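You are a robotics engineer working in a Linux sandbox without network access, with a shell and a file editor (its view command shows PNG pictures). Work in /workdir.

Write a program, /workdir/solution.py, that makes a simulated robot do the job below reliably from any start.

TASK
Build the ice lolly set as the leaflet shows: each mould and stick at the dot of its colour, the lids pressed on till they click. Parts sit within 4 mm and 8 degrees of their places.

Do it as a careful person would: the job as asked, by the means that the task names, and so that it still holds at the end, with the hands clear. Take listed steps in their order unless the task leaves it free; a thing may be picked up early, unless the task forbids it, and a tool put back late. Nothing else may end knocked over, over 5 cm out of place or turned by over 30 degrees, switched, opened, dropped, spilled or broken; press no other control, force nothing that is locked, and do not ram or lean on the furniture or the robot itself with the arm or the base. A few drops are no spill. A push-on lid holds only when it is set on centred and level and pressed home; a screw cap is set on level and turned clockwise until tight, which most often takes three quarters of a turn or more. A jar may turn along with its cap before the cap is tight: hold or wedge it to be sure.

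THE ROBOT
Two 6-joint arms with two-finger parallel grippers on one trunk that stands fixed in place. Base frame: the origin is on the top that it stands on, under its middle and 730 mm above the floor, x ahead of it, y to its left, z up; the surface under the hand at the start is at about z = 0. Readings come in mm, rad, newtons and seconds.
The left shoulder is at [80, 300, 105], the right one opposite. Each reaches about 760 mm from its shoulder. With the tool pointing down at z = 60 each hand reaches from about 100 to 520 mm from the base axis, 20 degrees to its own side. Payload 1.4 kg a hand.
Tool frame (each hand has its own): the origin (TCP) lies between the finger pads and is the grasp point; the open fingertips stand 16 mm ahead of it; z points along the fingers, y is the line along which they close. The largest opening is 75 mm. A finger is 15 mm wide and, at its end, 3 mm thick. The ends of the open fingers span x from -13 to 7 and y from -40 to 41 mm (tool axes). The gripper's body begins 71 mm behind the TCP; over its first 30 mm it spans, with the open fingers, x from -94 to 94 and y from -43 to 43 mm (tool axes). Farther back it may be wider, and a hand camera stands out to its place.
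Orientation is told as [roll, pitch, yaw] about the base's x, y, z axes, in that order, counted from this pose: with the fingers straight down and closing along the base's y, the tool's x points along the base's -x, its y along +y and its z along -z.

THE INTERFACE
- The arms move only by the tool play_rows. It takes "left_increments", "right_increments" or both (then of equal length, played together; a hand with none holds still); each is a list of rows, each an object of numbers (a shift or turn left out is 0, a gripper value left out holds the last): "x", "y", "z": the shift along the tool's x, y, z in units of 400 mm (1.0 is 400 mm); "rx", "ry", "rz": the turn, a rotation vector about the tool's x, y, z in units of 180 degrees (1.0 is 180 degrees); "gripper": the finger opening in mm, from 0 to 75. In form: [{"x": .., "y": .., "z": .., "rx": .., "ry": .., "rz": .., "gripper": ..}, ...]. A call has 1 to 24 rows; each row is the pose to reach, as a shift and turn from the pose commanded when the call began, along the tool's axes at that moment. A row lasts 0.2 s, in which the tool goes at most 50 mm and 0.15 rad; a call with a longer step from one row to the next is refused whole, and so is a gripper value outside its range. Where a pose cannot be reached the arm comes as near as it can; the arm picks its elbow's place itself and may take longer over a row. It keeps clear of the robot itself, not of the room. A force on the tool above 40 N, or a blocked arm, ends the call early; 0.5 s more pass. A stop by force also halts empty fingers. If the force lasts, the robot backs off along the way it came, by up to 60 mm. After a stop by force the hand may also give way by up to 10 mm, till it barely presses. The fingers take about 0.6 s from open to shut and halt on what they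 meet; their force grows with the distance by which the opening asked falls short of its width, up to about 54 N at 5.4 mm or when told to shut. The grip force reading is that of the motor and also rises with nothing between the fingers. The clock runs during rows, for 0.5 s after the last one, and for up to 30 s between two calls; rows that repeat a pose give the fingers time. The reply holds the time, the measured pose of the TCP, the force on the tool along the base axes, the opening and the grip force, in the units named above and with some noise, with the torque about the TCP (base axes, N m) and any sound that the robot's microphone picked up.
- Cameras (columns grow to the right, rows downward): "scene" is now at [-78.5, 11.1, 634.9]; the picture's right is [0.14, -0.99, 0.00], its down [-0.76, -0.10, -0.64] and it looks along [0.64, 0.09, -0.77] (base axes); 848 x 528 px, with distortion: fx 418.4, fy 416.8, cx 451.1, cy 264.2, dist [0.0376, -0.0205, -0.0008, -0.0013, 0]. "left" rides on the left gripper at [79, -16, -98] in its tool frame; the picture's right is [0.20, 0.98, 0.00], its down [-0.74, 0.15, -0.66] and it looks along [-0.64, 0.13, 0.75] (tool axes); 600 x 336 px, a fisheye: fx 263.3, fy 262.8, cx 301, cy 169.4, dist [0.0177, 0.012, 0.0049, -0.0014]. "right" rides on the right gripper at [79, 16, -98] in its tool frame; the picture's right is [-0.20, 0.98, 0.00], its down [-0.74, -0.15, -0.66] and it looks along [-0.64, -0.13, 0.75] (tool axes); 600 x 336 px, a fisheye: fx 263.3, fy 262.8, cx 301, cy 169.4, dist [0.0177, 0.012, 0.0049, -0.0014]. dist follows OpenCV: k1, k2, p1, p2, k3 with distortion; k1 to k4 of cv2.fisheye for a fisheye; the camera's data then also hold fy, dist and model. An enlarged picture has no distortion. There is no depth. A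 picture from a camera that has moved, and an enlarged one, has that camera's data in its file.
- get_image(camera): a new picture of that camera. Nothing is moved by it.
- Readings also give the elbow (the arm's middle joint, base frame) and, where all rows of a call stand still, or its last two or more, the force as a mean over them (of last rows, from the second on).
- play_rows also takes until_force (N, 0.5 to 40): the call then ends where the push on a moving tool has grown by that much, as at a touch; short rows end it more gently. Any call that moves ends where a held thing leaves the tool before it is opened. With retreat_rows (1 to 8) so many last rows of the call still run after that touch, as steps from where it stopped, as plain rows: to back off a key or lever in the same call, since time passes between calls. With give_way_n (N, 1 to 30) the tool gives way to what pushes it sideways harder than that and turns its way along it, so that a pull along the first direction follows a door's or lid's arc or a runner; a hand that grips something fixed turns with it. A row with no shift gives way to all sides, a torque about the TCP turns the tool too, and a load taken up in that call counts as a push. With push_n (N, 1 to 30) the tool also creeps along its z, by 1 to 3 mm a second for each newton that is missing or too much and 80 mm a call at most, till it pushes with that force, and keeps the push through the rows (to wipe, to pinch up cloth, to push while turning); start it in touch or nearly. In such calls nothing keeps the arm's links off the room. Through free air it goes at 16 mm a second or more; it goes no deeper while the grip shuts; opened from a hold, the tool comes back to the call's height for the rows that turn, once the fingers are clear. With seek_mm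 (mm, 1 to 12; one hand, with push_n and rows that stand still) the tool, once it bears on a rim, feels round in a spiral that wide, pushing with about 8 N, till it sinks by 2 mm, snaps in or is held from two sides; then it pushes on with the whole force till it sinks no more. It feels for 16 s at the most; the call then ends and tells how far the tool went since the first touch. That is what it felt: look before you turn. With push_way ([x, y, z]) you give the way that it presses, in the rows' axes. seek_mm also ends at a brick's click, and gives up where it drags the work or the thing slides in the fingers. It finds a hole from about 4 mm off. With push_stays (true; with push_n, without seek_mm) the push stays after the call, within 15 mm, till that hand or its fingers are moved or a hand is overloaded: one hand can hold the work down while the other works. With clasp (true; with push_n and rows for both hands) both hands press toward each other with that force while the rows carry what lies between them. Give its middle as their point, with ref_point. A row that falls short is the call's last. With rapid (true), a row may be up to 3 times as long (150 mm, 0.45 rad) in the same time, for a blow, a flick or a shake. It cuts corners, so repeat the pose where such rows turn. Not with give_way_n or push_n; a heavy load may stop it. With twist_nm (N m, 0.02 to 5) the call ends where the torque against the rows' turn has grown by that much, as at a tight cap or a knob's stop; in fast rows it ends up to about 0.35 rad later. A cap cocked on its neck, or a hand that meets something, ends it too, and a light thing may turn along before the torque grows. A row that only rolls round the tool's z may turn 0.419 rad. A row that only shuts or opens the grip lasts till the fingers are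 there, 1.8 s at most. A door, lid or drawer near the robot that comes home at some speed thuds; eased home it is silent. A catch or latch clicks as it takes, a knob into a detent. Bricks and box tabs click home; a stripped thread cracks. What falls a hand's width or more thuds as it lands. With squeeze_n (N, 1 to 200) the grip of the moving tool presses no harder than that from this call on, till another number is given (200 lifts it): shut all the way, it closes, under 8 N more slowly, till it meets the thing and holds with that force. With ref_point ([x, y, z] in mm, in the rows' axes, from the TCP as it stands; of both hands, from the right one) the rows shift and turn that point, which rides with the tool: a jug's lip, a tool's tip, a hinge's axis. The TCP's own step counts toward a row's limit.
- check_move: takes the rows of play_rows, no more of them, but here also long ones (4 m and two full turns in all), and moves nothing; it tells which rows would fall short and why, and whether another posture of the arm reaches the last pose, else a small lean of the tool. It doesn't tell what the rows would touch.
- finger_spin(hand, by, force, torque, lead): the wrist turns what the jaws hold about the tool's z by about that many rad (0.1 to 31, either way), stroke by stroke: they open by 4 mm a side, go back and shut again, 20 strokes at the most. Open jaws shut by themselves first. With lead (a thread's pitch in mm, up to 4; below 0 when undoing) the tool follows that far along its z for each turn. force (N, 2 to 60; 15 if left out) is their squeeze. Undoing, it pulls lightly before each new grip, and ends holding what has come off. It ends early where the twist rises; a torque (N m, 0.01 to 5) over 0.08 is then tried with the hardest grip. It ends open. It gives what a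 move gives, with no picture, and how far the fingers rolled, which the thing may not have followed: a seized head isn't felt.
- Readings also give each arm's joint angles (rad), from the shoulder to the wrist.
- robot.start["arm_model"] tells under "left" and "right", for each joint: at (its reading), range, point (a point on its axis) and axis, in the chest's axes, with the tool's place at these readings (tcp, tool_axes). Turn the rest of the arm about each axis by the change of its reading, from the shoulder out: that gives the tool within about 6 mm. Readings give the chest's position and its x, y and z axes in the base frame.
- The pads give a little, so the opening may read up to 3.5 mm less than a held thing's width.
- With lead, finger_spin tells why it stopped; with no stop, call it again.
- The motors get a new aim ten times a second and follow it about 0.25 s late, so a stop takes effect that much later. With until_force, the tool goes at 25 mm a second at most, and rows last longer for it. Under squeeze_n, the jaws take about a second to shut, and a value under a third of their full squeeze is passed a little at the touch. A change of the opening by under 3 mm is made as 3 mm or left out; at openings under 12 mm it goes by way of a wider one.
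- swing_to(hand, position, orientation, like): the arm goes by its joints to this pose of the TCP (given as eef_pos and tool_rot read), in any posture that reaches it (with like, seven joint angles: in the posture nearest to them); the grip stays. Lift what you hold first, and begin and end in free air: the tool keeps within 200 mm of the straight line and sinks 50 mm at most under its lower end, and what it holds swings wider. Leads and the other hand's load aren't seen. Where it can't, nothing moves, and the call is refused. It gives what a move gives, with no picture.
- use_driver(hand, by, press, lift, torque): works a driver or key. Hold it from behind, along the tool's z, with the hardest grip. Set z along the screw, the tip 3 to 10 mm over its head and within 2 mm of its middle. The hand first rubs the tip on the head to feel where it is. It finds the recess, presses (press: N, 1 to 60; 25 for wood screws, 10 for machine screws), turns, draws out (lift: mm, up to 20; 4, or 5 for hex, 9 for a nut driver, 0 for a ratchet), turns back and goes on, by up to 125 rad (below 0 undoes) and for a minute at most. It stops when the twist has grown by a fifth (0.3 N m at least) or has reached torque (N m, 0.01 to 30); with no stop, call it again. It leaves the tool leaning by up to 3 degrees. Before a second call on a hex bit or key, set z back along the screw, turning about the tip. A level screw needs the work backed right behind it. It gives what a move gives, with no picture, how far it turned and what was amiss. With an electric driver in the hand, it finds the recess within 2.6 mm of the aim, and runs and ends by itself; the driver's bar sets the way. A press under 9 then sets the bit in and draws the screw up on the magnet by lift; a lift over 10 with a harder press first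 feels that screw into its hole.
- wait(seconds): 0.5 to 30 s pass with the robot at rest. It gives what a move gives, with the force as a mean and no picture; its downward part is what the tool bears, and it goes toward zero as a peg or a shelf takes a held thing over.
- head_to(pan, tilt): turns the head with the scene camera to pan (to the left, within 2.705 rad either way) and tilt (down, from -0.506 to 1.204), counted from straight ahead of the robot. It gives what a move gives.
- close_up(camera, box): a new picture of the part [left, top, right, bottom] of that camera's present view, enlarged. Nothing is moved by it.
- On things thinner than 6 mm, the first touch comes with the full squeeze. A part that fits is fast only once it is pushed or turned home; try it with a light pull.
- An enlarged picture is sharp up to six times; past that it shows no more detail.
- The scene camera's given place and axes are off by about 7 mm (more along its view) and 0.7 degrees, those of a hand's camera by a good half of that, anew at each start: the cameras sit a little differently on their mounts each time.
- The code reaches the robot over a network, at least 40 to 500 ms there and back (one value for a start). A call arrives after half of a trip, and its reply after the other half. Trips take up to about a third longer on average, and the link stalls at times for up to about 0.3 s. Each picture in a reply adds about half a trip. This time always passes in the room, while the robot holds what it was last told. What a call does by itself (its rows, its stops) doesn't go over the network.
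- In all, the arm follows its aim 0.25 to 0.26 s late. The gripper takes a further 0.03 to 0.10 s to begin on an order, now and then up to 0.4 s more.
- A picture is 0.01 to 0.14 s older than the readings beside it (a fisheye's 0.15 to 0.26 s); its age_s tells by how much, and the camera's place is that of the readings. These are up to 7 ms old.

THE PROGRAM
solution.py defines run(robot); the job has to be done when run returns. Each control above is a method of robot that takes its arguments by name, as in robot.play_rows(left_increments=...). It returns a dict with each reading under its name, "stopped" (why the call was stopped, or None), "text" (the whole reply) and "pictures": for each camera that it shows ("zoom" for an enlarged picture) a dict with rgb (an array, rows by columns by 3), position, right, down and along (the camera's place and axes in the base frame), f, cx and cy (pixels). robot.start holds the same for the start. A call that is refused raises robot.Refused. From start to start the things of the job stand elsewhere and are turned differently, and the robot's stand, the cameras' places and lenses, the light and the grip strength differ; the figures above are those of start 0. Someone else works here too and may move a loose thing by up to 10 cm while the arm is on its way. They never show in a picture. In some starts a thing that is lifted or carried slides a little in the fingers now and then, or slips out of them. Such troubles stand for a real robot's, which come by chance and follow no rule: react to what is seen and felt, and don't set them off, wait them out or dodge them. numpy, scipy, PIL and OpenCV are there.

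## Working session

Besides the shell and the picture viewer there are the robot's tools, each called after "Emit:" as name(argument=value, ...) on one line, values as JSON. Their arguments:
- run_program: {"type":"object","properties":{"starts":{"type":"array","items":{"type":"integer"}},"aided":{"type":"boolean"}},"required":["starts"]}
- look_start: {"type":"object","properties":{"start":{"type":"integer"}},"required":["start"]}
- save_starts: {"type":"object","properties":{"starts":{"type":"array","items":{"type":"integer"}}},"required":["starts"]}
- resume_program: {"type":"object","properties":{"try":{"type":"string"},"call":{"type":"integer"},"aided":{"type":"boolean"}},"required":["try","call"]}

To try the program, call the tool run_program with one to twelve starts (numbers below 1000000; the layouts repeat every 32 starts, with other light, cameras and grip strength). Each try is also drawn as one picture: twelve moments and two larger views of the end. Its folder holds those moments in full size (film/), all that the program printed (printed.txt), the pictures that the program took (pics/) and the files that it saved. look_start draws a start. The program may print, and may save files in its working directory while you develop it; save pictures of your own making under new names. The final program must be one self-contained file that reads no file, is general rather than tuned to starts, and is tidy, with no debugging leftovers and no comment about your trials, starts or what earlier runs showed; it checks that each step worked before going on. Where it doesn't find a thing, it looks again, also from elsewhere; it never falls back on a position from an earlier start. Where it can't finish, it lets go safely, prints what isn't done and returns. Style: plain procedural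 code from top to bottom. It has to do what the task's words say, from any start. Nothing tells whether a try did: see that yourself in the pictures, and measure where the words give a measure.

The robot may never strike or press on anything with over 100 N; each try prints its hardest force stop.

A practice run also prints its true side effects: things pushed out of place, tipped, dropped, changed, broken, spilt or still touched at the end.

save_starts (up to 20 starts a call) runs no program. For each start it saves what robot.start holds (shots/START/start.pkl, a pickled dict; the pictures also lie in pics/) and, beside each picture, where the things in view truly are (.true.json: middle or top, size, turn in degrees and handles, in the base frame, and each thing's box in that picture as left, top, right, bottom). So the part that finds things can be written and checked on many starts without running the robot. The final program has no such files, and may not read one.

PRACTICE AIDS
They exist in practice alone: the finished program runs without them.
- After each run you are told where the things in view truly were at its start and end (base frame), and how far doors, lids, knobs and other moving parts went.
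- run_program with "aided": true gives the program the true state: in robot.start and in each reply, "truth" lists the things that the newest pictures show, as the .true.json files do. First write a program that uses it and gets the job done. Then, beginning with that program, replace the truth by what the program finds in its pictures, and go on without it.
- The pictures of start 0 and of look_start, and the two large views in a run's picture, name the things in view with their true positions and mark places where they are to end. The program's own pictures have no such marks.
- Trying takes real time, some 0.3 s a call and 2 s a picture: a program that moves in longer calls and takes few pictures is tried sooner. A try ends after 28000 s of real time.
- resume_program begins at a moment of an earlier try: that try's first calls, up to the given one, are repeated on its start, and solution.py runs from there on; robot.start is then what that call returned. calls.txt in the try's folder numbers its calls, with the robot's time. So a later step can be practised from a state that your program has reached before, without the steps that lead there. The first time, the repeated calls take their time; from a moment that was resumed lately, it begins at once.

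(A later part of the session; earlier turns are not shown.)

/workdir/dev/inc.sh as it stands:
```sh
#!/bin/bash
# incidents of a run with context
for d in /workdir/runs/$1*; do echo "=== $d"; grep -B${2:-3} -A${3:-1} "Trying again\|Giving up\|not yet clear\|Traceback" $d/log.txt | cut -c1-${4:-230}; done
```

Emit:
run_program(starts=[97,101,110,113,115,116,121,123,124,125])

```text
start 97: the program ran to its end; ended at 761 s after 759 calls; force stops 0; side effects: none; picture: runs/049_start97/film.png
truly, at the start (base frame, mm): lolly stand base middle [331.0, 42.0, 13.0], turned -79.0 degrees; end frame middle [370.0, -266.0, 43.0], turned 0.0 degrees; end frame middle [435.0, -266.0, 43.0], turned 0.0 degrees; mould deck middle [340.0, -170.0, 24.0], turned 0.0 degrees; lolly mould middle [360.0, 466.0, 38.0], turned -90.0 degrees; lolly stick middle [393.0, 344.0, 58.0], turned 0.0 degrees; lolly mould middle [527.0, 409.0, 38.0], turned -147.0 degrees; lolly stick middle [287.0, 344.0, 58.0], turned 0.0 degrees; lolly mould middle [280.0, 500.0, 38.0], turned -67.0 degrees; lolly stick middle [449.0, 344.0, 58.0], turned 0.0 degrees; lolly mould middle [394.0, 418.0, 47.0], turned 0.0 degrees; lolly stick middle [341.0, 344.0, 58.0], turned 0.0 degrees; lolly mould middle [233.0, 489.0, 11.0], turned -89.0 degrees; lolly stick middle [233.0, 344.0, 58.0], turned 0.0 degrees; lolly filler middle [281.0, -351.0, 32.0], turned 62.0 degrees; drip lid middle [282.0, 291.0, 17.0], turned -12.0 degrees
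truly, at the end (base frame, mm): lolly stand base middle [331.0, 42.0, 13.0], turned -79.0 degrees; end frame middle [305.0, 171.0, 46.0], turned 101.0 degrees; end frame middle [356.0, -88.0, 46.0], turned 101.0 degrees; mould deck middle [331.0, 42.0, 65.0], turned -79.0 degrees; lolly mould middle [311.0, 141.0, 50.0], turned -79.0 degrees; lolly stick middle [393.0, 344.0, 58.0], turned 0.0 degrees; lolly mould middle [320.0, 102.0, 50.0], turned 101.0 degrees; lolly stick middle [287.0, 344.0, 58.0], turned 0.0 degrees; lolly mould middle [327.0, 62.0, 50.0], turned -79.0 degrees; lolly stick middle [449.0, 344.0, 58.0], turned 0.0 degrees; lolly mould middle [335.0, 22.0, 50.0], turned -79.0 degrees; lolly stick middle [341.0, 344.0, 58.0], turned 0.0 degrees; lolly mould middle [342.0, -16.0, 50.0], turned 101.0 degrees; lolly stick middle [233.0, 344.0, 58.0], turned 0.0 degrees; lolly filler middle [281.0, -351.0, 32.0], turned 62.0 degrees; drip lid middle [320.0, 102.0, 89.0], turned 101.0 degrees
Trying again: the white lid is not where it was
Trying again: the white lid does not show in the fingers
Trying again: the white lid does not show in the fingers
Trying again: the white lid does not show in the fingers
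Trying again: the left arm was stopped: out of reach
Trying again: the left arm has no free way
Trying again: the left arm has no free way
Trying again: the left arm has no free way
Trying again: the left arm has no free way
Trying again: the left arm has no free way
Trying again: the left arm has no free way
Giving up: the left arm has no free way
The hands are not yet clear: the left arm has no free way
The hands are not yet clear: the left arm has no free way
The hands are not yet clear: the left arm has no free way
Not in place: purple stick, yellow stick, red stick, orange stick, green stick, pink filler, white lid
seated 12 calls 759 real 836

start 101: the program ran to its end; ended at 1148 s after 856 calls; force stops 0; side effects: none; picture: runs/049_start101/film.png
truly, at the start (base frame, mm): lolly stand base middle [379.0, -19.0, 13.0], turned -97.0 degrees; end frame middle [387.0, -332.0, 43.0], turned -3.0 degrees; end frame middle [452.0, -336.0, 43.0], turned -3.0 degrees; mould deck middle [363.0, -235.0, 24.0], turned -3.0 degrees; lolly mould middle [388.0, 436.0, 38.0], turned -54.0 degrees; lolly stick middle [443.0, 294.0, 58.0], turned 0.0 degrees; lolly mould middle [519.0, 438.0, 19.0], turned 11.0 degrees; lolly stick middle [337.0, 294.0, 58.0], turned 0.0 degrees; lolly mould middle [336.0, 368.0, 47.0], turned 0.0 degrees; lolly stick middle [499.0, 294.0, 58.0], turned 0.0 degrees; lolly mould middle [444.0, 368.0, 47.0], turned 0.0 degrees; lolly stick middle [391.0, 294.0, 58.0], turned 0.0 degrees; lolly mould middle [220.0, 347.0, 38.0], turned -8.0 degrees; lolly stick middle [283.0, 294.0, 58.0], turned 0.0 degrees; lolly filler middle [483.0, -59.0, 32.0], turned 13.0 degrees; drip lid middle [336.0, 216.0, 17.0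], turned 0.0 degrees
truly, at the end (base frame, mm): lolly stand base middle [379.0, -19.0, 13.0], turned -97.0 degrees; end frame middle [395.0, 113.0, 46.0], turned 83.0 degrees; end frame middle [362.0, -150.0, 46.0], turned 83.0 degrees; mould deck middle [378.0, -18.0, 65.0], turned -97.0 degrees; lolly mould middle [390.0, 81.0, 50.0], turned 83.0 degrees; lolly stick middle [390.0, 81.0, 85.0], turned -98.0 degrees; lolly mould middle [386.0, 42.0, 50.0], turned 83.0 degrees; lolly stick middle [386.0, 42.0, 85.0], turned -97.0 degrees; lolly mould middle [381.0, 1.0, 50.0], turned -97.0 degrees; lolly stick middle [381.0, 1.0, 85.0], turned -96.0 degrees; lolly mould middle [375.0, -38.0, 50.0], turned -97.0 degrees; lolly stick middle [376.0, -38.0, 85.0], turned -96.0 degrees; lolly mould middle [371.0, -78.0, 50.0], turned -97.0 degrees; lolly stick middle [371.0, -78.0, 85.0], turned -96.0 degrees; lolly filler middle [365.0, -119.0, 66.0], turned -1.0 degrees; drip lid middle [375.0, -38.0, 89.0], turned -97.0 degrees
Trying again: the left arm was stopped: out of reach
The set is built.
seated 19 calls 856 real 1058

start 110: the program ran to its end; ended at 1143 s after 821 calls; force stops 0; side effects: none; picture: runs/049_start110/film.png
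truly, at the start (base frame, mm): lolly stand base middle [393.0, -5.0, 13.0], turned -85.0 degrees; end frame middle [379.0, -340.0, 43.0], turned -8.0 degrees; end frame middle [443.0, -349.0, 43.0], turned -8.0 degrees; mould deck middle [362.0, -241.0, 24.0], turned -8.0 degrees; lolly mould middle [390.0, 368.0, 47.0], turned 0.0 degrees; lolly stick middle [443.0, 294.0, 58.0], turned 0.0 degrees; lolly mould middle [533.0, 439.0, 11.0], turned 66.0 degrees; lolly stick middle [337.0, 294.0, 58.0], turned 0.0 degrees; lolly mould middle [336.0, 368.0, 47.0], turned 0.0 degrees; lolly stick middle [499.0, 294.0, 58.0], turned 0.0 degrees; lolly mould middle [444.0, 368.0, 47.0], turned 0.0 degrees; lolly stick middle [391.0, 294.0, 58.0], turned 0.0 degrees; lolly mould middle [259.0, 447.0, 38.0], turned -153.0 degrees; lolly stick middle [283.0, 294.0, 58.0], turned 0.0 degrees; lolly filler middle [546.0, -305.0, 32.0], turned -53.0 degrees; drip lid middle [335.0, 249.0, 17.0], turned 81.0 degrees
truly, at the end (base frame, mm): lolly stand base middle [393.0, -5.0, 13.0], turned -85.0 degrees; end frame middle [382.0, 127.0, 46.0], turned 95.0 degrees; end frame middle [404.0, -136.0, 46.0], turned 95.0 degrees; mould deck middle [393.0, -5.0, 65.0], turned -85.0 degrees; lolly mould middle [384.0, 94.0, 50.0], turned -85.0 degrees; lolly stick middle [384.0, 94.0, 85.0], turned -85.0 degrees; lolly mould middle [388.0, 54.0, 50.0], turned -85.0 degrees; lolly stick middle [388.0, 54.0, 85.0], turned -86.0 degrees; lolly mould middle [391.0, 15.0, 50.0], turned -85.0 degrees; lolly stick middle [390.0, 15.0, 85.0], turned -83.0 degrees; lolly mould middle [394.0, -25.0, 50.0], turned -85.0 degrees; lolly stick middle [394.0, -25.0, 85.0], turned -85.0 degrees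; lolly mould middle [398.0, -65.0, 50.0], turned 95.0 degrees; lolly stick middle [398.0, -65.0, 85.0], turned -86.0 degrees; lolly filler middle [402.0, -106.0, 66.0], turned 21.0 degrees; drip lid middle [391.0, 15.0, 89.0], turned 95.0 degrees
Trying again: the white lid does not show in the fingers
The set is built.
seated 19 calls 821 real 1059

start 113: the program ran to its end; ended at 1089 s after 770 calls; force stops 0; side effects: none; picture: runs/049_start113/film.png
truly, at the start (base frame, mm): lolly stand base middle [382.0, 9.0, 13.0], turned -93.0 degrees; end frame middle [409.0, -317.0, 43.0], turned 5.0 degrees; end frame middle [474.0, -312.0, 43.0], turned 5.0 degrees; mould deck middle [371.0, -224.0, 24.0], turned 5.0 degrees; lolly mould middle [390.0, 368.0, 47.0], turned 0.0 degrees; lolly stick middle [443.0, 294.0, 58.0], turned 0.0 degrees; lolly mould middle [589.0, 383.0, 11.0], turned 35.0 degrees; lolly stick middle [337.0, 294.0, 58.0], turned 0.0 degrees; lolly mould middle [336.0, 368.0, 47.0], turned 0.0 degrees; lolly stick middle [499.0, 294.0, 58.0], turned 0.0 degrees; lolly mould middle [440.0, 431.0, 38.0], turned -156.0 degrees; lolly stick middle [391.0, 294.0, 58.0], turned 0.0 degrees; lolly mould middle [282.0, 434.0, 38.0], turned 69.0 degrees; lolly stick middle [283.0, 294.0, 58.0], turned 0.0 degrees; lolly filler middle [308.0, -293.0, 41.0], turned -85.0 degrees; drip lid middle [336.0, 216.0, 17.0], turned 0.0 degrees
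truly, at the end (base frame, mm): lolly stand base middle [382.0, 9.0, 13.0], turned -93.0 degrees; end frame middle [388.0, 141.0, 46.0], turned 87.0 degrees; end frame middle [376.0, -122.0, 46.0], turned 87.0 degrees; mould deck middle [383.0, 10.0, 65.0], turned -93.0 degrees; lolly mould middle [387.0, 110.0, 50.0], turned -93.0 degrees; lolly stick middle [387.0, 110.0, 85.0], turned -92.0 degrees; lolly mould middle [386.0, 69.0, 50.0], turned -93.0 degrees; lolly stick middle [386.0, 69.0, 85.0], turned -92.0 degrees; lolly mould middle [383.0, 30.0, 50.0], turned -93.0 degrees; lolly stick middle [383.0, 30.0, 85.0], turned -92.0 degrees; lolly mould middle [382.0, -10.0, 50.0], turned 87.0 degrees; lolly stick middle [382.0, -10.0, 85.0], turned -91.0 degrees; lolly mould middle [380.0, -50.0, 50.0], turned -93.0 degrees; lolly stick middle [379.0, -50.0, 85.0], turned -93.0 degrees; lolly filler middle [378.0, -93.0, 66.0], turned -21.0 degrees; drip lid middle [382.0, -10.0, 89.0], turned -93.0 degrees
The set is built.
seated 19 calls 770 real 999

start 115: the program ran to its end; ended at 1056 s after 802 calls; force stops 0; side effects: none; picture: runs/049_start115/film.png
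truly, at the start (base frame, mm): lolly stand base middle [416.0, 10.0, 13.0], turned -86.0 degrees; end frame middle [420.0, -316.0, 43.0], turned 0.0 degrees; end frame middle [485.0, -316.0, 43.0], turned 0.0 degrees; mould deck middle [390.0, -220.0, 24.0], turned 0.0 degrees; lolly mould middle [382.0, 434.0, 38.0], turned -101.0 degrees; lolly stick middle [445.0, 294.0, 58.0], turned 0.0 degrees; lolly mould middle [524.0, 396.0, 47.0], turned 59.0 degrees; lolly stick middle [337.0, 294.0, 58.0], turned 0.0 degrees; lolly mould middle [365.0, 384.0, 47.0], turned -18.0 degrees; lolly stick middle [497.0, 294.0, 58.0], turned 0.0 degrees; lolly mould middle [444.0, 368.0, 47.0], turned 0.0 degrees; lolly stick middle [391.0, 294.0, 58.0], turned 0.0 degrees; lolly mould middle [218.0, 436.0, 38.0], turned -8.0 degrees; lolly stick middle [282.0, 294.0, 58.0], turned 0.0 degrees; lolly filler middle [291.0, -404.0, 32.0], turned -162.0 degrees; drip lid middle [336.0, 216.0, 17.0], turned 0.0 degrees
truly, at the end (base frame, mm): lolly stand base middle [416.0, 10.0, 13.0], turned -86.0 degrees; end frame middle [406.0, 141.0, 46.0], turned 94.0 degrees; end frame middle [425.0, -122.0, 46.0], turned 94.0 degrees; mould deck middle [415.0, 9.0, 65.0], turned -86.0 degrees; lolly mould middle [407.0, 108.0, 50.0], turned 94.0 degrees; lolly stick middle [407.0, 108.0, 85.0], turned -85.0 degrees; lolly mould middle [411.0, 69.0, 50.0], turned 94.0 degrees; lolly stick middle [411.0, 69.0, 85.0], turned -86.0 degrees; lolly mould middle [413.0, 29.0, 50.0], turned -86.0 degrees; lolly stick middle [413.0, 29.0, 85.0], turned -86.0 degrees; lolly mould middle [416.0, -11.0, 50.0], turned -86.0 degrees; lolly stick middle [416.0, -11.0, 85.0], turned -85.0 degrees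; lolly mould middle [419.0, -50.0, 50.0], turned -86.0 degrees; lolly stick middle [419.0, -50.0, 85.0], turned -86.0 degrees; lolly filler middle [422.0, -93.0, 66.0], turned -7.0 degrees; drip lid middle [416.0, -11.0, 89.0], turned -86.0 degrees
The set is built.
seated 19 calls 802 real 985

start 116: the program ran to its end; ended at 1281 s after 834 calls; force stops 0; side effects: none; picture: runs/049_start116/film.png
truly, at the start (base frame, mm): lolly stand base middle [403.0, -2.0, 13.0], turned -106.0 degrees; end frame middle [399.0, -338.0, 43.0], turned -7.0 degrees; end frame middle [463.0, -346.0, 43.0], turned -7.0 degrees; mould deck middle [381.0, -239.0, 24.0], turned -7.0 degrees; lolly mould middle [384.0, 453.0, 38.0], turned 158.0 degrees; lolly stick middle [443.0, 294.0, 58.0], turned 0.0 degrees; lolly mould middle [462.0, 441.0, 38.0], turned 103.0 degrees; lolly stick middle [337.0, 294.0, 58.0], turned 0.0 degrees; lolly mould middle [336.0, 368.0, 47.0], turned 0.0 degrees; lolly stick middle [499.0, 294.0, 58.0], turned 0.0 degrees; lolly mould middle [444.0, 368.0, 47.0], turned 0.0 degrees; lolly stick middle [391.0, 294.0, 58.0], turned 0.0 degrees; lolly mould middle [316.0, 442.0, 38.0], turned 154.0 degrees; lolly stick middle [283.0, 294.0, 58.0], turned 0.0 degrees; lolly filler middle [640.0, -291.0, 32.0], turned -64.0 degrees; drip lid middle [336.0, 216.0, 17.0], turned 0.0 degrees
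truly, at the end (base frame, mm): lolly stand base middle [403.0, -2.0, 13.0], turned -106.0 degrees; end frame middle [439.0, 125.0, 46.0], turned 74.0 degrees; end frame middle [367.0, -129.0, 46.0], turned 74.0 degrees; mould deck middle [403.0, -3.0, 65.0], turned -106.0 degrees; lolly mould middle [431.0, 93.0, 50.0], turned 74.0 degrees; lolly stick middle [432.0, 93.0, 85.0], turned 74.0 degrees; lolly mould middle [420.0, 55.0, 50.0], turned 74.0 degrees; lolly stick middle [420.0, 55.0, 85.0], turned 74.0 degrees; lolly mould middle [408.0, 16.0, 50.0], turned -106.0 degrees; lolly stick middle [408.0, 16.0, 85.0], turned -105.0 degrees; lolly mould middle [398.0, -23.0, 50.0], turned -106.0 degrees; lolly stick middle [398.0, -23.0, 85.0], turned -105.0 degrees; lolly mould middle [387.0, -61.0, 50.0], turned -106.0 degrees; lolly stick middle [387.0, -61.0, 85.0], turned -104.0 degrees; lolly filler middle [376.0, -101.0, 66.0], turned -20.0 degrees; drip lid middle [398.0, -23.0, 89.0], turned 73.0 degrees
The set is built.
seated 19 calls 834 real 1218

start 121: the program ran to its end; ended at 1365 s after 993 calls; force stops 0; side effects: none; picture: runs/049_start121/film.png
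truly, at the start (base frame, mm): lolly stand base middle [409.0, 3.0, 13.0], turned -109.0 degrees; end frame middle [405.0, -312.0, 43.0], turned 2.0 degrees; end frame middle [470.0, -309.0, 43.0], turned 2.0 degrees; mould deck middle [371.0, -217.0, 24.0], turned 2.0 degrees; lolly mould middle [369.0, 441.0, 38.0], turned 109.0 degrees; lolly stick middle [443.0, 294.0, 58.0], turned 0.0 degrees; lolly mould middle [552.0, 319.0, 38.0], turned -69.0 degrees; lolly stick middle [337.0, 294.0, 58.0], turned 0.0 degrees; lolly mould middle [336.0, 368.0, 47.0], turned 0.0 degrees; lolly stick middle [499.0, 294.0, 58.0], turned 0.0 degrees; lolly mould middle [444.0, 368.0, 47.0], turned 0.0 degrees; lolly stick middle [391.0, 294.0, 58.0], turned 0.0 degrees; lolly mould middle [241.0, 429.0, 38.0], turned -111.0 degrees; lolly stick middle [283.0, 294.0, 58.0], turned 0.0 degrees; lolly filler middle [581.0, -353.0, 32.0], turned 124.0 degrees; drip lid middle [336.0, 216.0, 17.0], turned 0.0 degrees
truly, at the end (base frame, mm): lolly stand base middle [409.0, 3.0, 13.0], turned -109.0 degrees; end frame middle [452.0, 128.0, 46.0], turned 71.0 degrees; end frame middle [365.0, -121.0, 46.0], turned 71.0 degrees; mould deck middle [408.0, 4.0, 65.0], turned -109.0 degrees; lolly mould middle [442.0, 98.0, 50.0], turned 71.0 degrees; lolly stick middle [442.0, 98.0, 85.0], turned 71.0 degrees; lolly mould middle [428.0, 61.0, 50.0], turned -109.0 degrees; lolly stick middle [429.0, 61.0, 85.0], turned 70.0 degrees; lolly mould middle [415.0, 23.0, 50.0], turned -109.0 degrees; lolly stick middle [415.0, 23.0, 85.0], turned 70.0 degrees; lolly mould middle [401.0, -14.0, 50.0], turned -109.0 degrees; lolly stick middle [401.0, -14.0, 85.0], turned -110.0 degrees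; lolly mould middle [389.0, -53.0, 50.0], turned 71.0 degrees; lolly stick middle [389.0, -52.0, 85.0], turned -109.0 degrees; lolly filler middle [376.0, -92.0, 66.0], turned 176.0 degrees; drip lid middle [401.0, -14.0, 89.0], turned 70.0 degrees
Trying again: the right arm was stopped: stopped in row 6 (right hand): the held thing left the tool; the commanded pose is now the measured one
Trying again: the orange mould is not where it was
The set is built.
seated 19 calls 993 real 1358

start 123: the program ran to its end; ended at 1074 s after 851 calls; force stops 0; side effects: none; picture: runs/049_start123/film.png
truly, at the start (base frame, mm): lolly stand base middle [408.0, -6.0, 13.0], turned -81.0 degrees; end frame middle [420.0, -316.0, 43.0], turned 0.0 degrees; end frame middle [485.0, -316.0, 43.0], turned 0.0 degrees; mould deck middle [390.0, -220.0, 24.0], turned 0.0 degrees; lolly mould middle [390.0, 368.0, 47.0], turned 0.0 degrees; lolly stick middle [443.0, 294.0, 58.0], turned 0.0 degrees; lolly mould middle [576.0, 372.0, 38.0], turned -56.0 degrees; lolly stick middle [337.0, 294.0, 58.0], turned 0.0 degrees; lolly mould middle [333.0, 445.0, 11.0], turned -35.0 degrees; lolly stick middle [499.0, 294.0, 58.0], turned 0.0 degrees; lolly mould middle [444.0, 368.0, 47.0], turned 0.0 degrees; lolly stick middle [391.0, 294.0, 58.0], turned 0.0 degrees; lolly mould middle [271.0, 473.0, 38.0], turned -32.0 degrees; lolly stick middle [283.0, 294.0, 58.0], turned 0.0 degrees; lolly filler middle [292.0, -381.0, 32.0], turned -162.0 degrees; drip lid middle [336.0, 204.0, 17.0], turned -146.0 degrees
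truly, at the end (base frame, mm): lolly stand base middle [408.0, -6.0, 13.0], turned -81.0 degrees; end frame middle [388.0, 124.0, 46.0], turned 99.0 degrees; end frame middle [429.0, -136.0, 46.0], turned 99.0 degrees; mould deck middle [409.0, -7.0, 65.0], turned -81.0 degrees; lolly mould middle [394.0, 92.0, 50.0], turned -81.0 degrees; lolly stick middle [394.0, 92.0, 85.0], turned -81.0 degrees; lolly mould middle [400.0, 53.0, 50.0], turned -81.0 degrees; lolly stick middle [401.0, 53.0, 85.0], turned -79.0 degrees; lolly mould middle [407.0, 13.0, 50.0], turned -81.0 degrees; lolly stick middle [407.0, 13.0, 85.0], turned -81.0 degrees; lolly mould middle [413.0, -27.0, 50.0], turned -81.0 degrees; lolly stick middle [413.0, -27.0, 85.0], turned -81.0 degrees; lolly mould middle [419.0, -66.0, 50.0], turned -81.0 degrees; lolly stick middle [419.0, -66.0, 85.0], turned -81.0 degrees; lolly filler middle [426.0, -107.0, 66.0], turned 17.0 degrees; drip lid middle [419.0, -66.0, 89.0], turned 99.0 degrees
Trying again: the red mould is not in its place
Trying again: the white lid is not where it was
The set is built.
seated 19 calls 851 real 1043

start 124: the program ran to its end; ended at 479 s after 436 calls; force stops 0; side effects: none; picture: runs/049_start124/film.png
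truly, at the start (base frame, mm): lolly stand base middle [377.0, 7.0, 13.0], turned -100.0 degrees; end frame middle [391.0, -313.0, 43.0], turned -2.0 degrees; end frame middle [456.0, -315.0, 43.0], turned -2.0 degrees; mould deck middle [364.0, -216.0, 24.0], turned -2.0 degrees; lolly mould middle [426.0, 460.0, 38.0], turned 42.0 degrees; lolly stick middle [445.0, 294.0, 58.0], turned 0.0 degrees; lolly mould middle [544.0, 326.0, 38.0], turned 137.0 degrees; lolly stick middle [337.0, 294.0, 58.0], turned 0.0 degrees; lolly mould middle [341.0, 460.0, 38.0], turned 17.0 degrees; lolly stick middle [499.0, 294.0, 58.0], turned 0.0 degrees; lolly mould middle [467.0, 393.0, 47.0], turned -143.0 degrees; lolly stick middle [391.0, 294.0, 58.0], turned 0.0 degrees; lolly mould middle [289.0, 429.0, 38.0], turned -84.0 degrees; lolly stick middle [283.0, 294.0, 58.0], turned 0.0 degrees; lolly filler middle [308.0, -341.0, 41.0], turned 48.0 degrees; drip lid middle [311.0, 242.0, 17.0], turned 34.0 degrees
truly, at the end (base frame, mm): lolly stand base middle [376.0, 6.0, 13.0], turned -100.0 degrees; end frame middle [398.0, 136.0, 46.0], turned 80.0 degrees; end frame middle [354.0, -125.0, 46.0], turned 80.0 degrees; mould deck middle [376.0, 6.0, 65.0], turned -100.0 degrees; lolly mould middle [392.0, 104.0, 50.0], turned -99.0 degrees; lolly stick middle [444.0, 294.0, 58.0], turned 0.0 degrees; lolly mould middle [386.0, 64.0, 50.0], turned 80.0 degrees; lolly stick middle [336.0, 294.0, 58.0], turned 0.0 degrees; lolly mould middle [379.0, 25.0, 50.0], turned -99.0 degrees; lolly stick middle [498.0, 294.0, 58.0], turned 0.0 degrees; lolly mould middle [373.0, -14.0, 50.0], turned 80.0 degrees; lolly stick middle [390.0, 294.0, 58.0], turned 0.0 degrees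; lolly mould middle [367.0, -53.0, 50.0], turned 80.0 degrees; lolly stick middle [282.0, 294.0, 58.0], turned 0.0 degrees; lolly filler middle [307.0, -341.0, 41.0], turned 48.0 degrees; drip lid middle [311.0, 242.0, 17.0], turned 34.0 degrees
Trying again: the left arm was stopped: out of reach
Trying again: the left arm cannot reach that far
Trying again: the left arm cannot reach that far
Trying again: the left arm cannot reach that far
Trying again: the left arm cannot reach that far
Trying again: the left arm cannot reach that far
Trying again: the left arm cannot reach that far
Giving up: the left arm cannot reach that far
The hands are not yet clear: the left arm cannot reach that far
The hands are not yet clear: the left arm cannot reach that far
The hands are not yet clear: the left arm cannot reach that far
Not in place: purple stick, yellow stick, red stick, orange stick, green stick, pink filler, white lid, white lid, white lid, white lid
seated 9 calls 436 real 477

start 125: the program ran to its end; ended at 1208 s after 803 calls; force stops 0; side effects: none; picture: runs/049_start125/film.png
truly, at the start (base frame, mm): lolly stand base middle [410.0, -22.0, 13.0], turned -91.0 degrees; end frame middle [378.0, -349.0, 43.0], turned -9.0 degrees; end frame middle [442.0, -359.0, 43.0], turned -9.0 degrees; mould deck middle [363.0, -249.0, 24.0], turned -9.0 degrees; lolly mould middle [377.0, 447.0, 38.0], turned -177.0 degrees; lolly stick middle [443.0, 294.0, 58.0], turned 0.0 degrees; lolly mould middle [517.0, 439.0, 38.0], turned -1.0 degrees; lolly stick middle [337.0, 294.0, 58.0], turned 0.0 degrees; lolly mould middle [336.0, 368.0, 47.0], turned 0.0 degrees; lolly stick middle [499.0, 294.0, 58.0], turned 0.0 degrees; lolly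 mould middle [439.0, 443.0, 38.0], turned 7.0 degrees; lolly stick middle [391.0, 294.0, 58.0], turned 0.0 degrees; lolly mould middle [226.0, 342.0, 38.0], turned -93.0 degrees; lolly stick middle [283.0, 294.0, 58.0], turned 0.0 degrees; lolly filler middle [595.0, -293.0, 32.0], turned -173.0 degrees; drip lid middle [336.0, 216.0, 17.0], turned 0.0 degrees
truly, at the end (base frame, mm): lolly stand base middle [410.0, -22.0, 13.0], turned -91.0 degrees; end frame middle [412.0, 110.0, 46.0], turned 89.0 degrees; end frame middle [408.0, -155.0, 46.0], turned 89.0 degrees; mould deck middle [410.0, -23.0, 65.0], turned -91.0 degrees; lolly mould middle [412.0, 77.0, 50.0], turned 89.0 degrees; lolly stick middle [412.0, 77.0, 85.0], turned -90.0 degrees; lolly mould middle [411.0, 37.0, 50.0], turned -91.0 degrees; lolly stick middle [412.0, 37.0, 85.0], turned -91.0 degrees; lolly mould middle [410.0, -2.0, 50.0], turned -91.0 degrees; lolly stick middle [410.0, -2.0, 85.0], turned -91.0 degrees; lolly mould middle [410.0, -43.0, 50.0], turned -91.0 degrees; lolly stick middle [410.0, -43.0, 85.0], turned -91.0 degrees; lolly mould middle [409.0, -83.0, 50.0], turned 89.0 degrees; lolly stick middle [409.0, -83.0, 85.0], turned -91.0 degrees; lolly filler middle [407.0, -125.0, 66.0], turned -104.0 degrees; drip lid middle [410.0, -43.0, 89.0], turned -91.0 degrees
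The set is built.
seated 19 calls 803 real 1054
```

```bash
cd /workdir; dev/inc.sh 049_start124 12 3 330 | head -40; echo; dev/inc.sh 049_start101 8 6 330 | head -20
```

```text
=== /workdir/runs/049_start124
[405 437s 449r]   look aim hand [-1.  -0.4 -0.4 -0.2  0.2  0. ] | [-0.3  0.   0.4  0.1 -0.1  0.1] [ 0.1  0.1  0.   0.   0.  -0. ] | lid 0.76/177 base 0.37/704 deck 0.95/1004 mould 0.88/135 mould 0.84/126
[412 443s 453r]     settle (0.6, 7) x 7 z 108.8 left [0.7 0.2 0.5] 0.1deg F [-1.7 -0.1 -1.6]
[415 447s 456r]     press 8 moved [-0.3  0.5 -0.2] high 1.1 clicks 0
[416 450s 459r]    TEXT ['heard: snap']
[417 451s 461r]     press 22 moved [-0.4 -0.5 -1.1] high -0.1 clicks 1
[418 452s 461r]     fingers 57.0 -> 57.1 0.1
[421 454s 464r]   look place hand [-0.2  0.5 -0.   0.3 -0.  -0. ] | [0.2 0.4 1.4 0.2 0.1 0.4] | lid 0.92/297 mould 0.60/114
[421 454s 464r] PLACED white lid [369.4 -43.9  89.9] yaw 80.9 tilt 0.2 m 0.92/297 off [-0.8 -0.1  1.4]
[423 454s 466r] PLAN white lid [312.4 250.6  16.5] yaw 34.8 tilt 0.0 m 0.98/210 x 20 left cost 3.5 skew 0 tilt 29 ['48 [-4.4  0.  22.7] [ 0.5  0.  -0.9]'] 
[423 454s 466r]     route right 43 gaps 32 32 76 [ 0.  -0.6  1.2  1.4  0.   0. ]
[424 459s 468r]     route left 92 gaps 80 11 11 [-0.7 -0.3  2.4  0.9  0.5 -1.9]
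[425 461s 469r]    TEXT ["left hand out of reach, approached as far as the arm can: row 10 (row 10: the arm can't take that pose from this posture; short by 10.0 mm and 0.052 rad)"]
[425 461s 469r] PRINT Trying again: the left arm was stopped: out of reach
[427 464s 470r]     route left 150 gaps -15 -15 80 [ 0.  -0.6  1.2  1.4  0.   0. ]
[427 464s 470r] PRINT Trying again: the left arm cannot reach that far
[428 465s 471r]     route left 150 gaps -15 -15 80 [ 0.  -0.6  1.2  1.4  0.   0. ]
[428 465s 471r] PRINT Trying again: the left arm cannot reach that far
[429 467s 472r]     route left 150 gaps -15 -15 80 [ 0.  -0.6  1.2  1.4  0.   0. ]
[429 467s 472r] PRINT Trying again: the left arm cannot reach that far
[430 469s 473r]     route left 150 gaps -15 -15 80 [ 0.  -0.6  1.2  1.4  0.   0. ]
[430 469s 473r] PRINT Trying again: the left arm cannot reach that far
[431 470s 473r]     route left 150 gaps -15 -15 80 [ 0.  -0.6  1.2  1.4  0.   0. ]
[431 470s 473r] PRINT Trying again: the left arm cannot reach that far
[432 472s 474r]     route left 150 gaps -15 -15 80 [ 0.  -0.6  1.2  1.4  0.   0. ]
[432 472s 474r] PRINT Trying again: the left arm cannot reach that far
[433 474s 475r]     route left 150 gaps -15 -15 80 [ 0.  -0.6  1.2  1.4  0.   0. ]
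[433 474s 475r] PRINT Giving up: the left arm cannot reach that far
[434 475s 476r]     route left 150 gaps -15 -15 80 [ 0.  -0.6  1.2  1.4  0.   0. ]
[434 475s 476r] PRINT The hands are not yet clear: the left arm cannot reach that far
[435 477s 477r]     route left 150 gaps -15 -15 80 [ 0.  -0.6  1.2  1.4  0.   0. ]
[435 477s 477r] PRINT The hands are not yet clear: the left arm cannot reach that far
[436 479s 477r]     route left 150 gaps -15 -15 80 [ 0.  -0.6  1.2  1.4  0.   0. ]
[436 479s 477r] PRINT The hands are not yet clear: the left arm cannot reach that far
[436 479s 477r] PRINT Not in place: purple stick, yellow stick, red stick, orange stick, green stick, pink filler, white lid, white lid, white lid, white lid
[436 479s 477r] END NoneType: None


=== /workdir/runs/049_start101
[445 617s 549r]     press 22 moved [-0.2  0.1 -1.5] high -0.6 clicks 1
[446 618s 550r]     fingers 57.0 -> 56.8 0.0
[449 620s 553r]   look place hand [ 0.7  0.5 -0.7  0.  -0.1  0. ] | [-0.1  0.1 -0.   0.1  0.   0.7] | lid 0.91/315 mould 0.86/93
[449 620s 553r] PLACED white lid [369.3 -73.6  88.5] yaw 83.8 tilt 0.1 m 0.91/315 off [ 0.8 -0.2 -0. ]
[451 620s 555r] PLAN white lid [334.  221.1  16.5] yaw -0.0 tilt 0.0 m 0.96/198 x 20 left cost 3.4 skew 0 tilt 27 ['48 [-6.6  0.  19.1] [ 0.4  0.  -0.9]'] 
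[451 620s 555r]     route right 43 gaps 37 37 73 [ 0.  -0.6  1.2  1.4  0.   0. ]
[452 626s 557r]     route left 43 gaps 80 18 18 [-0.3 -0.2  2.2  0.7  0.1  0.3]
[453 627s 557r]    TEXT ['left hand out of reach, approached as far as the arm can: row 1 (row 1: joint 4 at its end (1 is at the shoulder); short by 12.0 mm and 0.035 rad)']
[453 627s 557r] PRINT Trying again: the left arm was stopped: out of reach
[455 630s 559r]     route left 5 gaps 80 80 80 [ 0.  -0.6  1.2  1.4  0.   0. ]
[458 632s 561r] PLAN white lid [334.  221.1  16.5] yaw -0.0 tilt 0.0 m 0.96/198 x 20 left cost 3.6 skew 0 tilt 31 ['48 [-8.3  0.  20.2] [ 0.5  0.  -0.9]'] 
[458 632s 561r]     route left 37 gaps 80 18 18 [-0.4 -0.2  2.3  0.6  0.2  0.3]
[460 638s 563r]     settle (3, 2) x 1 z 66.2 left [ 1.5  1.4 -0.3] 0.5deg F [-1.  -0.9  0.5]
[462 638s 565r]   look come_to hand [ 0.9 -0.9 -0.9  0.1 -0.1  0. ] | [-0.3  0.   0.2  0.1 -0.1  0.2] | lid 0.98/407
[463 640s 566r]     settle (1.5, 3) x 1 z 53.4 left [ 0.2  0.6 -1.8] 0.4deg F [-0.1 -0.6  1.3]
```

```bash
cd /workdir; grep -n "" runs/049_start97/log.txt | sed -n '/PLAN white lid/,$p' | tail -62 | cut -c1-260 | head -56
```

```text
361:[638 644s 686r]     settle (1.2, 3) x 1 z 116.4 left [-0.5  0.2 -0.6] 0.0deg F [2.8 2.2 1.9]
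362:[640 644s 688r]   look aim hand [-0.2 -0.6  0.1 -0.2 -0.1  0. ] | [ 1.   0.4  0.  -0.4 -9.   0.1] [-0.1 -0.1 -0.   0.  -0.   0.1] | lid 0.37/212 base 0.41/560 deck 0.99/685 mould 0.77/60 mould 0.68/98 mould 0.51/60 lid 0.81/178 lid 0.91/272
363:[642 644s 690r]   look see_held hand [-1.1  1.3 -0.7 -0.  -0.   0. ] | [ 2.3  0.5 -2.5 -0.2 -7.3  0.1] | lid 0.46/204
364:[642 644s 692r] FAILED white lid [338.7  54.6  99.3] yaw -259.4 tilt 0.4 m 0.47/206 off [-1.2 -0.6 10.8]
365:[642 644s 692r] PRINT Trying again: the white lid does not show in the fingers
366:[646 649s 697r]   look see_held hand [ 0.8 -1.   0.5 -0.1 -0.1  0. ] | [ 0.1  0.2 -0.3  0.1  0.2  0.1] | lid 0.79/194
367:[646 649s 697r]     route right 3 gaps 37 20 20 [0.8 0.5 1.2 1.1 0.4 0.9]
368:[649 651s 700r]   stand [-0.  -0.1 -0.  -0.  -0.  -0. ] 0.29
369:[651 651s 702r]   look aim hand [-1.4  0.6 -0.4 -0.1 -0.6  0.1] | [-0.1 -0.   0.2  0.1 -0.   0. ] [ 0.2  0.2  0.   0.  -0.   0. ] | lid 0.70/215 base 0.45/498 deck 0.99/734 mould 0.69/55 mould 0.80/182 mould 0.66/86 lid 0.80/173 lid 0.98/310
370:[652 653s 703r]     settle (2, 2) x 1 z 125.5 left [0.3 0.6 2.1] 0.2deg F [-3.  -0.8 -2.2]
371:[653 654s 704r]     settle (1.2, 3) x 1 z 116.5 left [-0.7  0.4 -1.7] 0.1deg F [5.8 3.9 1.7]
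372:[655 654s 706r]   look aim hand [-0.1 -0.1  0.9 -0.2 -0.1 -0. ] | [ 1.6  0.3 -2.  -0.3 -4.2  0. ] [-0.2 -0.2 -0.   0.  -0.   0. ] | lid 0.41/189 base 0.41/557 deck 0.98/700 mould 0.70/51 mould 0.58/120 mould 0.50/60 lid 0.81/183 lid 0.96/277
373:[657 654s 709r]   look see_held hand [-1.5  1.1 -1.2 -0.  -0.   0. ] | [ 2.4  0.6 -2.2  0.2 -7.   0. ] | lid 0.46/216
374:[657 654s 711r] FAILED white lid [338.6  54.7 100.6] yaw -259.4 tilt 0.2 m 0.49/218 off [-1.3 -0.6 12.1]
375:[657 654s 711r] PRINT Trying again: the white lid does not show in the fingers
376:[661 659s 718r]   look see_held hand [ 1.  -1.2  0.4 -0.1 -0.   0. ] | [ 0.4  0.2 -0.6 -0.1  0.3 -0.1] | lid 0.77/193
377:[661 659s 723r]     route right 28 gaps 38 38 46 [1.  0.1 2.  0.9 0.5 1.1]
378:[663 668s 729r]     settle (1.5, 3) x 1 z 30.4 left [-1.   0.2 -0.8] 0.3deg F [ 1.4 -0.5  1.4]
379:[666 670s 730r]     settle (1, 3) x 3 z 22.4 left [-1.1 -0.8 -3.4] 0.5deg F [ 0.7 -0.3  5.6]
380:[667 672s 731r]     fingers 57.0 -> 57.0 0.1
381:[670 673s 734r]   look leave hand [-0.6 -1.8 -2.6 -0.1 -0.1 -0. ] | [ 0.2 -0.4  0.3  0.6  0.5 -0. ] | lid 0.99/299
382:[672 673s 736r] PLAN white lid [182.9  -1.2   7.8] yaw -232.6 tilt 0.8 m 0.99/299 x -20 left cost 2.4 skew 0 tilt 17 ['48 [ 5.3  0.  20.4] [-0.3  0.  -1. ]'] 
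383:[672 673s 736r]     route right 60 gaps 35 35 77 [ 0.  -0.6  1.2  1.4  0.   0. ]
384:[673 679s 739r]     route left 51 gaps 80 34 34 [-1.3  0.   2.   0.8  0.1  0.3]
385:[675 684s 741r]     settle (3, 2) x 1 z 57.7 left [ 1.4  1.4 -1.2] 0.5deg F [-1.2  2.1  1. ]
386:[677 684s 743r]   look come_to hand [ 0.4  0.4 -1.   0.1 -0.1 -0.1] | [-0.2 -0.1  0.2 -0.8 -0.3 -0.2] | lid 0.97/271
387:[679 686s 744r]     settle (1.5, 3) x 2 z 44.9 left [ 0.3  1.4 -1. ] 0.1deg F [ 0.8 -1.   0.9]
388:[681 688s 745r]     settle (1.1, 4) x 2 z 20.9 left [0.6 0.1 0.3] 0.1deg F [-0.2 -0.7  0.4]
389:[682 689s 746r]     fingers 0 45 -> 47.0 40.6
390:[685 691s 750r]   look see_held hand [ 0.2  1.4 -0.2  0.  -0.  -0. ] | [-2.4 -0.3 -0.2 -0.1 -0.9 -0.1] | lid 0.90/183
391:[685 691s 750r]     route left 24 gaps 44 20 20 [-0.7  0.2  1.6  1.1 -0.2 -0.6]
392:[688 694s 754r]   stand [-0.  0. -0.  0. -0. -0.] 0.28
393:[690 694s 757r]   look aim hand [ 0.8  0.1 -0.6  0.1 -0.2 -0. ] | [-0.   0.1 -0.  -0.1 -0.1 -0. ] [-0.1 -0.1  0.   0.   0.   0. ] | lid 0.77/213 base 0.47/537 deck 0.96/839 mould 0.62/44 mould 0.88/186 mould 0.57/55 lid 0.91/306 lid 0.95/173
394:[691 696s 758r]     settle (2, 2) x 1 z 120.6 left [ 0.7 -0.  -0.1] 0.2deg F [-0.4 -0.6  1.8]
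395:[692 697s 759r]     settle (1.2, 3) x 1 z 111.6 left [0.2 0.4 1.6] 0.2deg F [ 0.8 -0.7  1.4]
396:[694 697s 762r]   look aim hand [ 0.9  1.3 -0.6  0.2 -0.1 -0.1] | [ 0.  -0.  -0.   0.2  0.1  0.1] [ 0.2 -0.   0.   0.   0.  -0. ] | lid 0.88/211 base 0.41/562 deck 0.97/800 mould 0.68/41 mould 0.70/88 mould 0.71/60 lid 0.88/324 lid 0.92/183
397:[695 698s 763r]     settle (0.6, 7) x 1 z 108.6 left [ 0.  -0.2 -0.4] 0.3deg F [ 1.1 -1.1  0.9]
398:[698 702s 766r]     press 8 moved [-0.8 -1.5 -0.6] high 1.3 clicks 3
399:[699 705s 769r]    TEXT ['heard: snap']
400:[700 706s 770r]     press 22 moved [-0.5  0.  -1.6] high -0.4 clicks 4
401:[701 707s 771r]     fingers 57.0 -> 57.0 0.0
402:[704 709s 774r]   look place hand [ 1.6  0.8 -0.4  0.  -0.1 -0. ] | [ 0.6  0.1  0.3 -0.2  0.  -0.4] | lid 0.90/299 mould 0.65/76
403:[704 709s 774r] PLACED white lid [339.6  53.8  88.8] yaw -259.5 tilt 0.2 m 0.90/299 off [-0.2  0.4  0.3]
404:[706 709s 778r]     route left 41 gaps 32 32 80 [ 0.  -0.6  1.2  1.4  0.   0. ]
405:[747 714s 790r] PLAN DRAG white lid [643.4 295.8   7.5] yaw 54.9 tilt 0.0 m 0.96/151 left 8.039164457976725 [-53.8  83.3] [ 50.6 -14.4 -85. ]
406:[747 714s 790r]     route left 89 gaps 80 20 20 [ 0.1  0.8  1.   0.8 -0.2  0.8]
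407:[748 722s 792r]    TEXT ["left hand out of reach, approached as far as the arm can: row 9 (row 9: the arm can't take that pose from this posture; short by 14.0 mm and 0.035 rad)"]
408:[748 722s 792r] PRINT Trying again: the left arm was stopped: out of reach
409:[750 724s 796r] PRINT Trying again: the left arm has no free way
410:[751 728s 801r] PRINT Trying again: the left arm has no free way
411:[752 732s 805r] PRINT Trying again: the left arm has no free way
412:[753 736s 810r] PRINT Trying again: the left arm has no free way
413:[754 740s 815r] PRINT Trying again: the left arm has no free way
414:[755 744s 818r] PRINT Trying again: the left arm has no free way
415:[756 748s 824r] PRINT Giving up: the left arm has no free way
416:[757 752s 828r] PRINT The hands are not yet clear: the left arm has no free way
```

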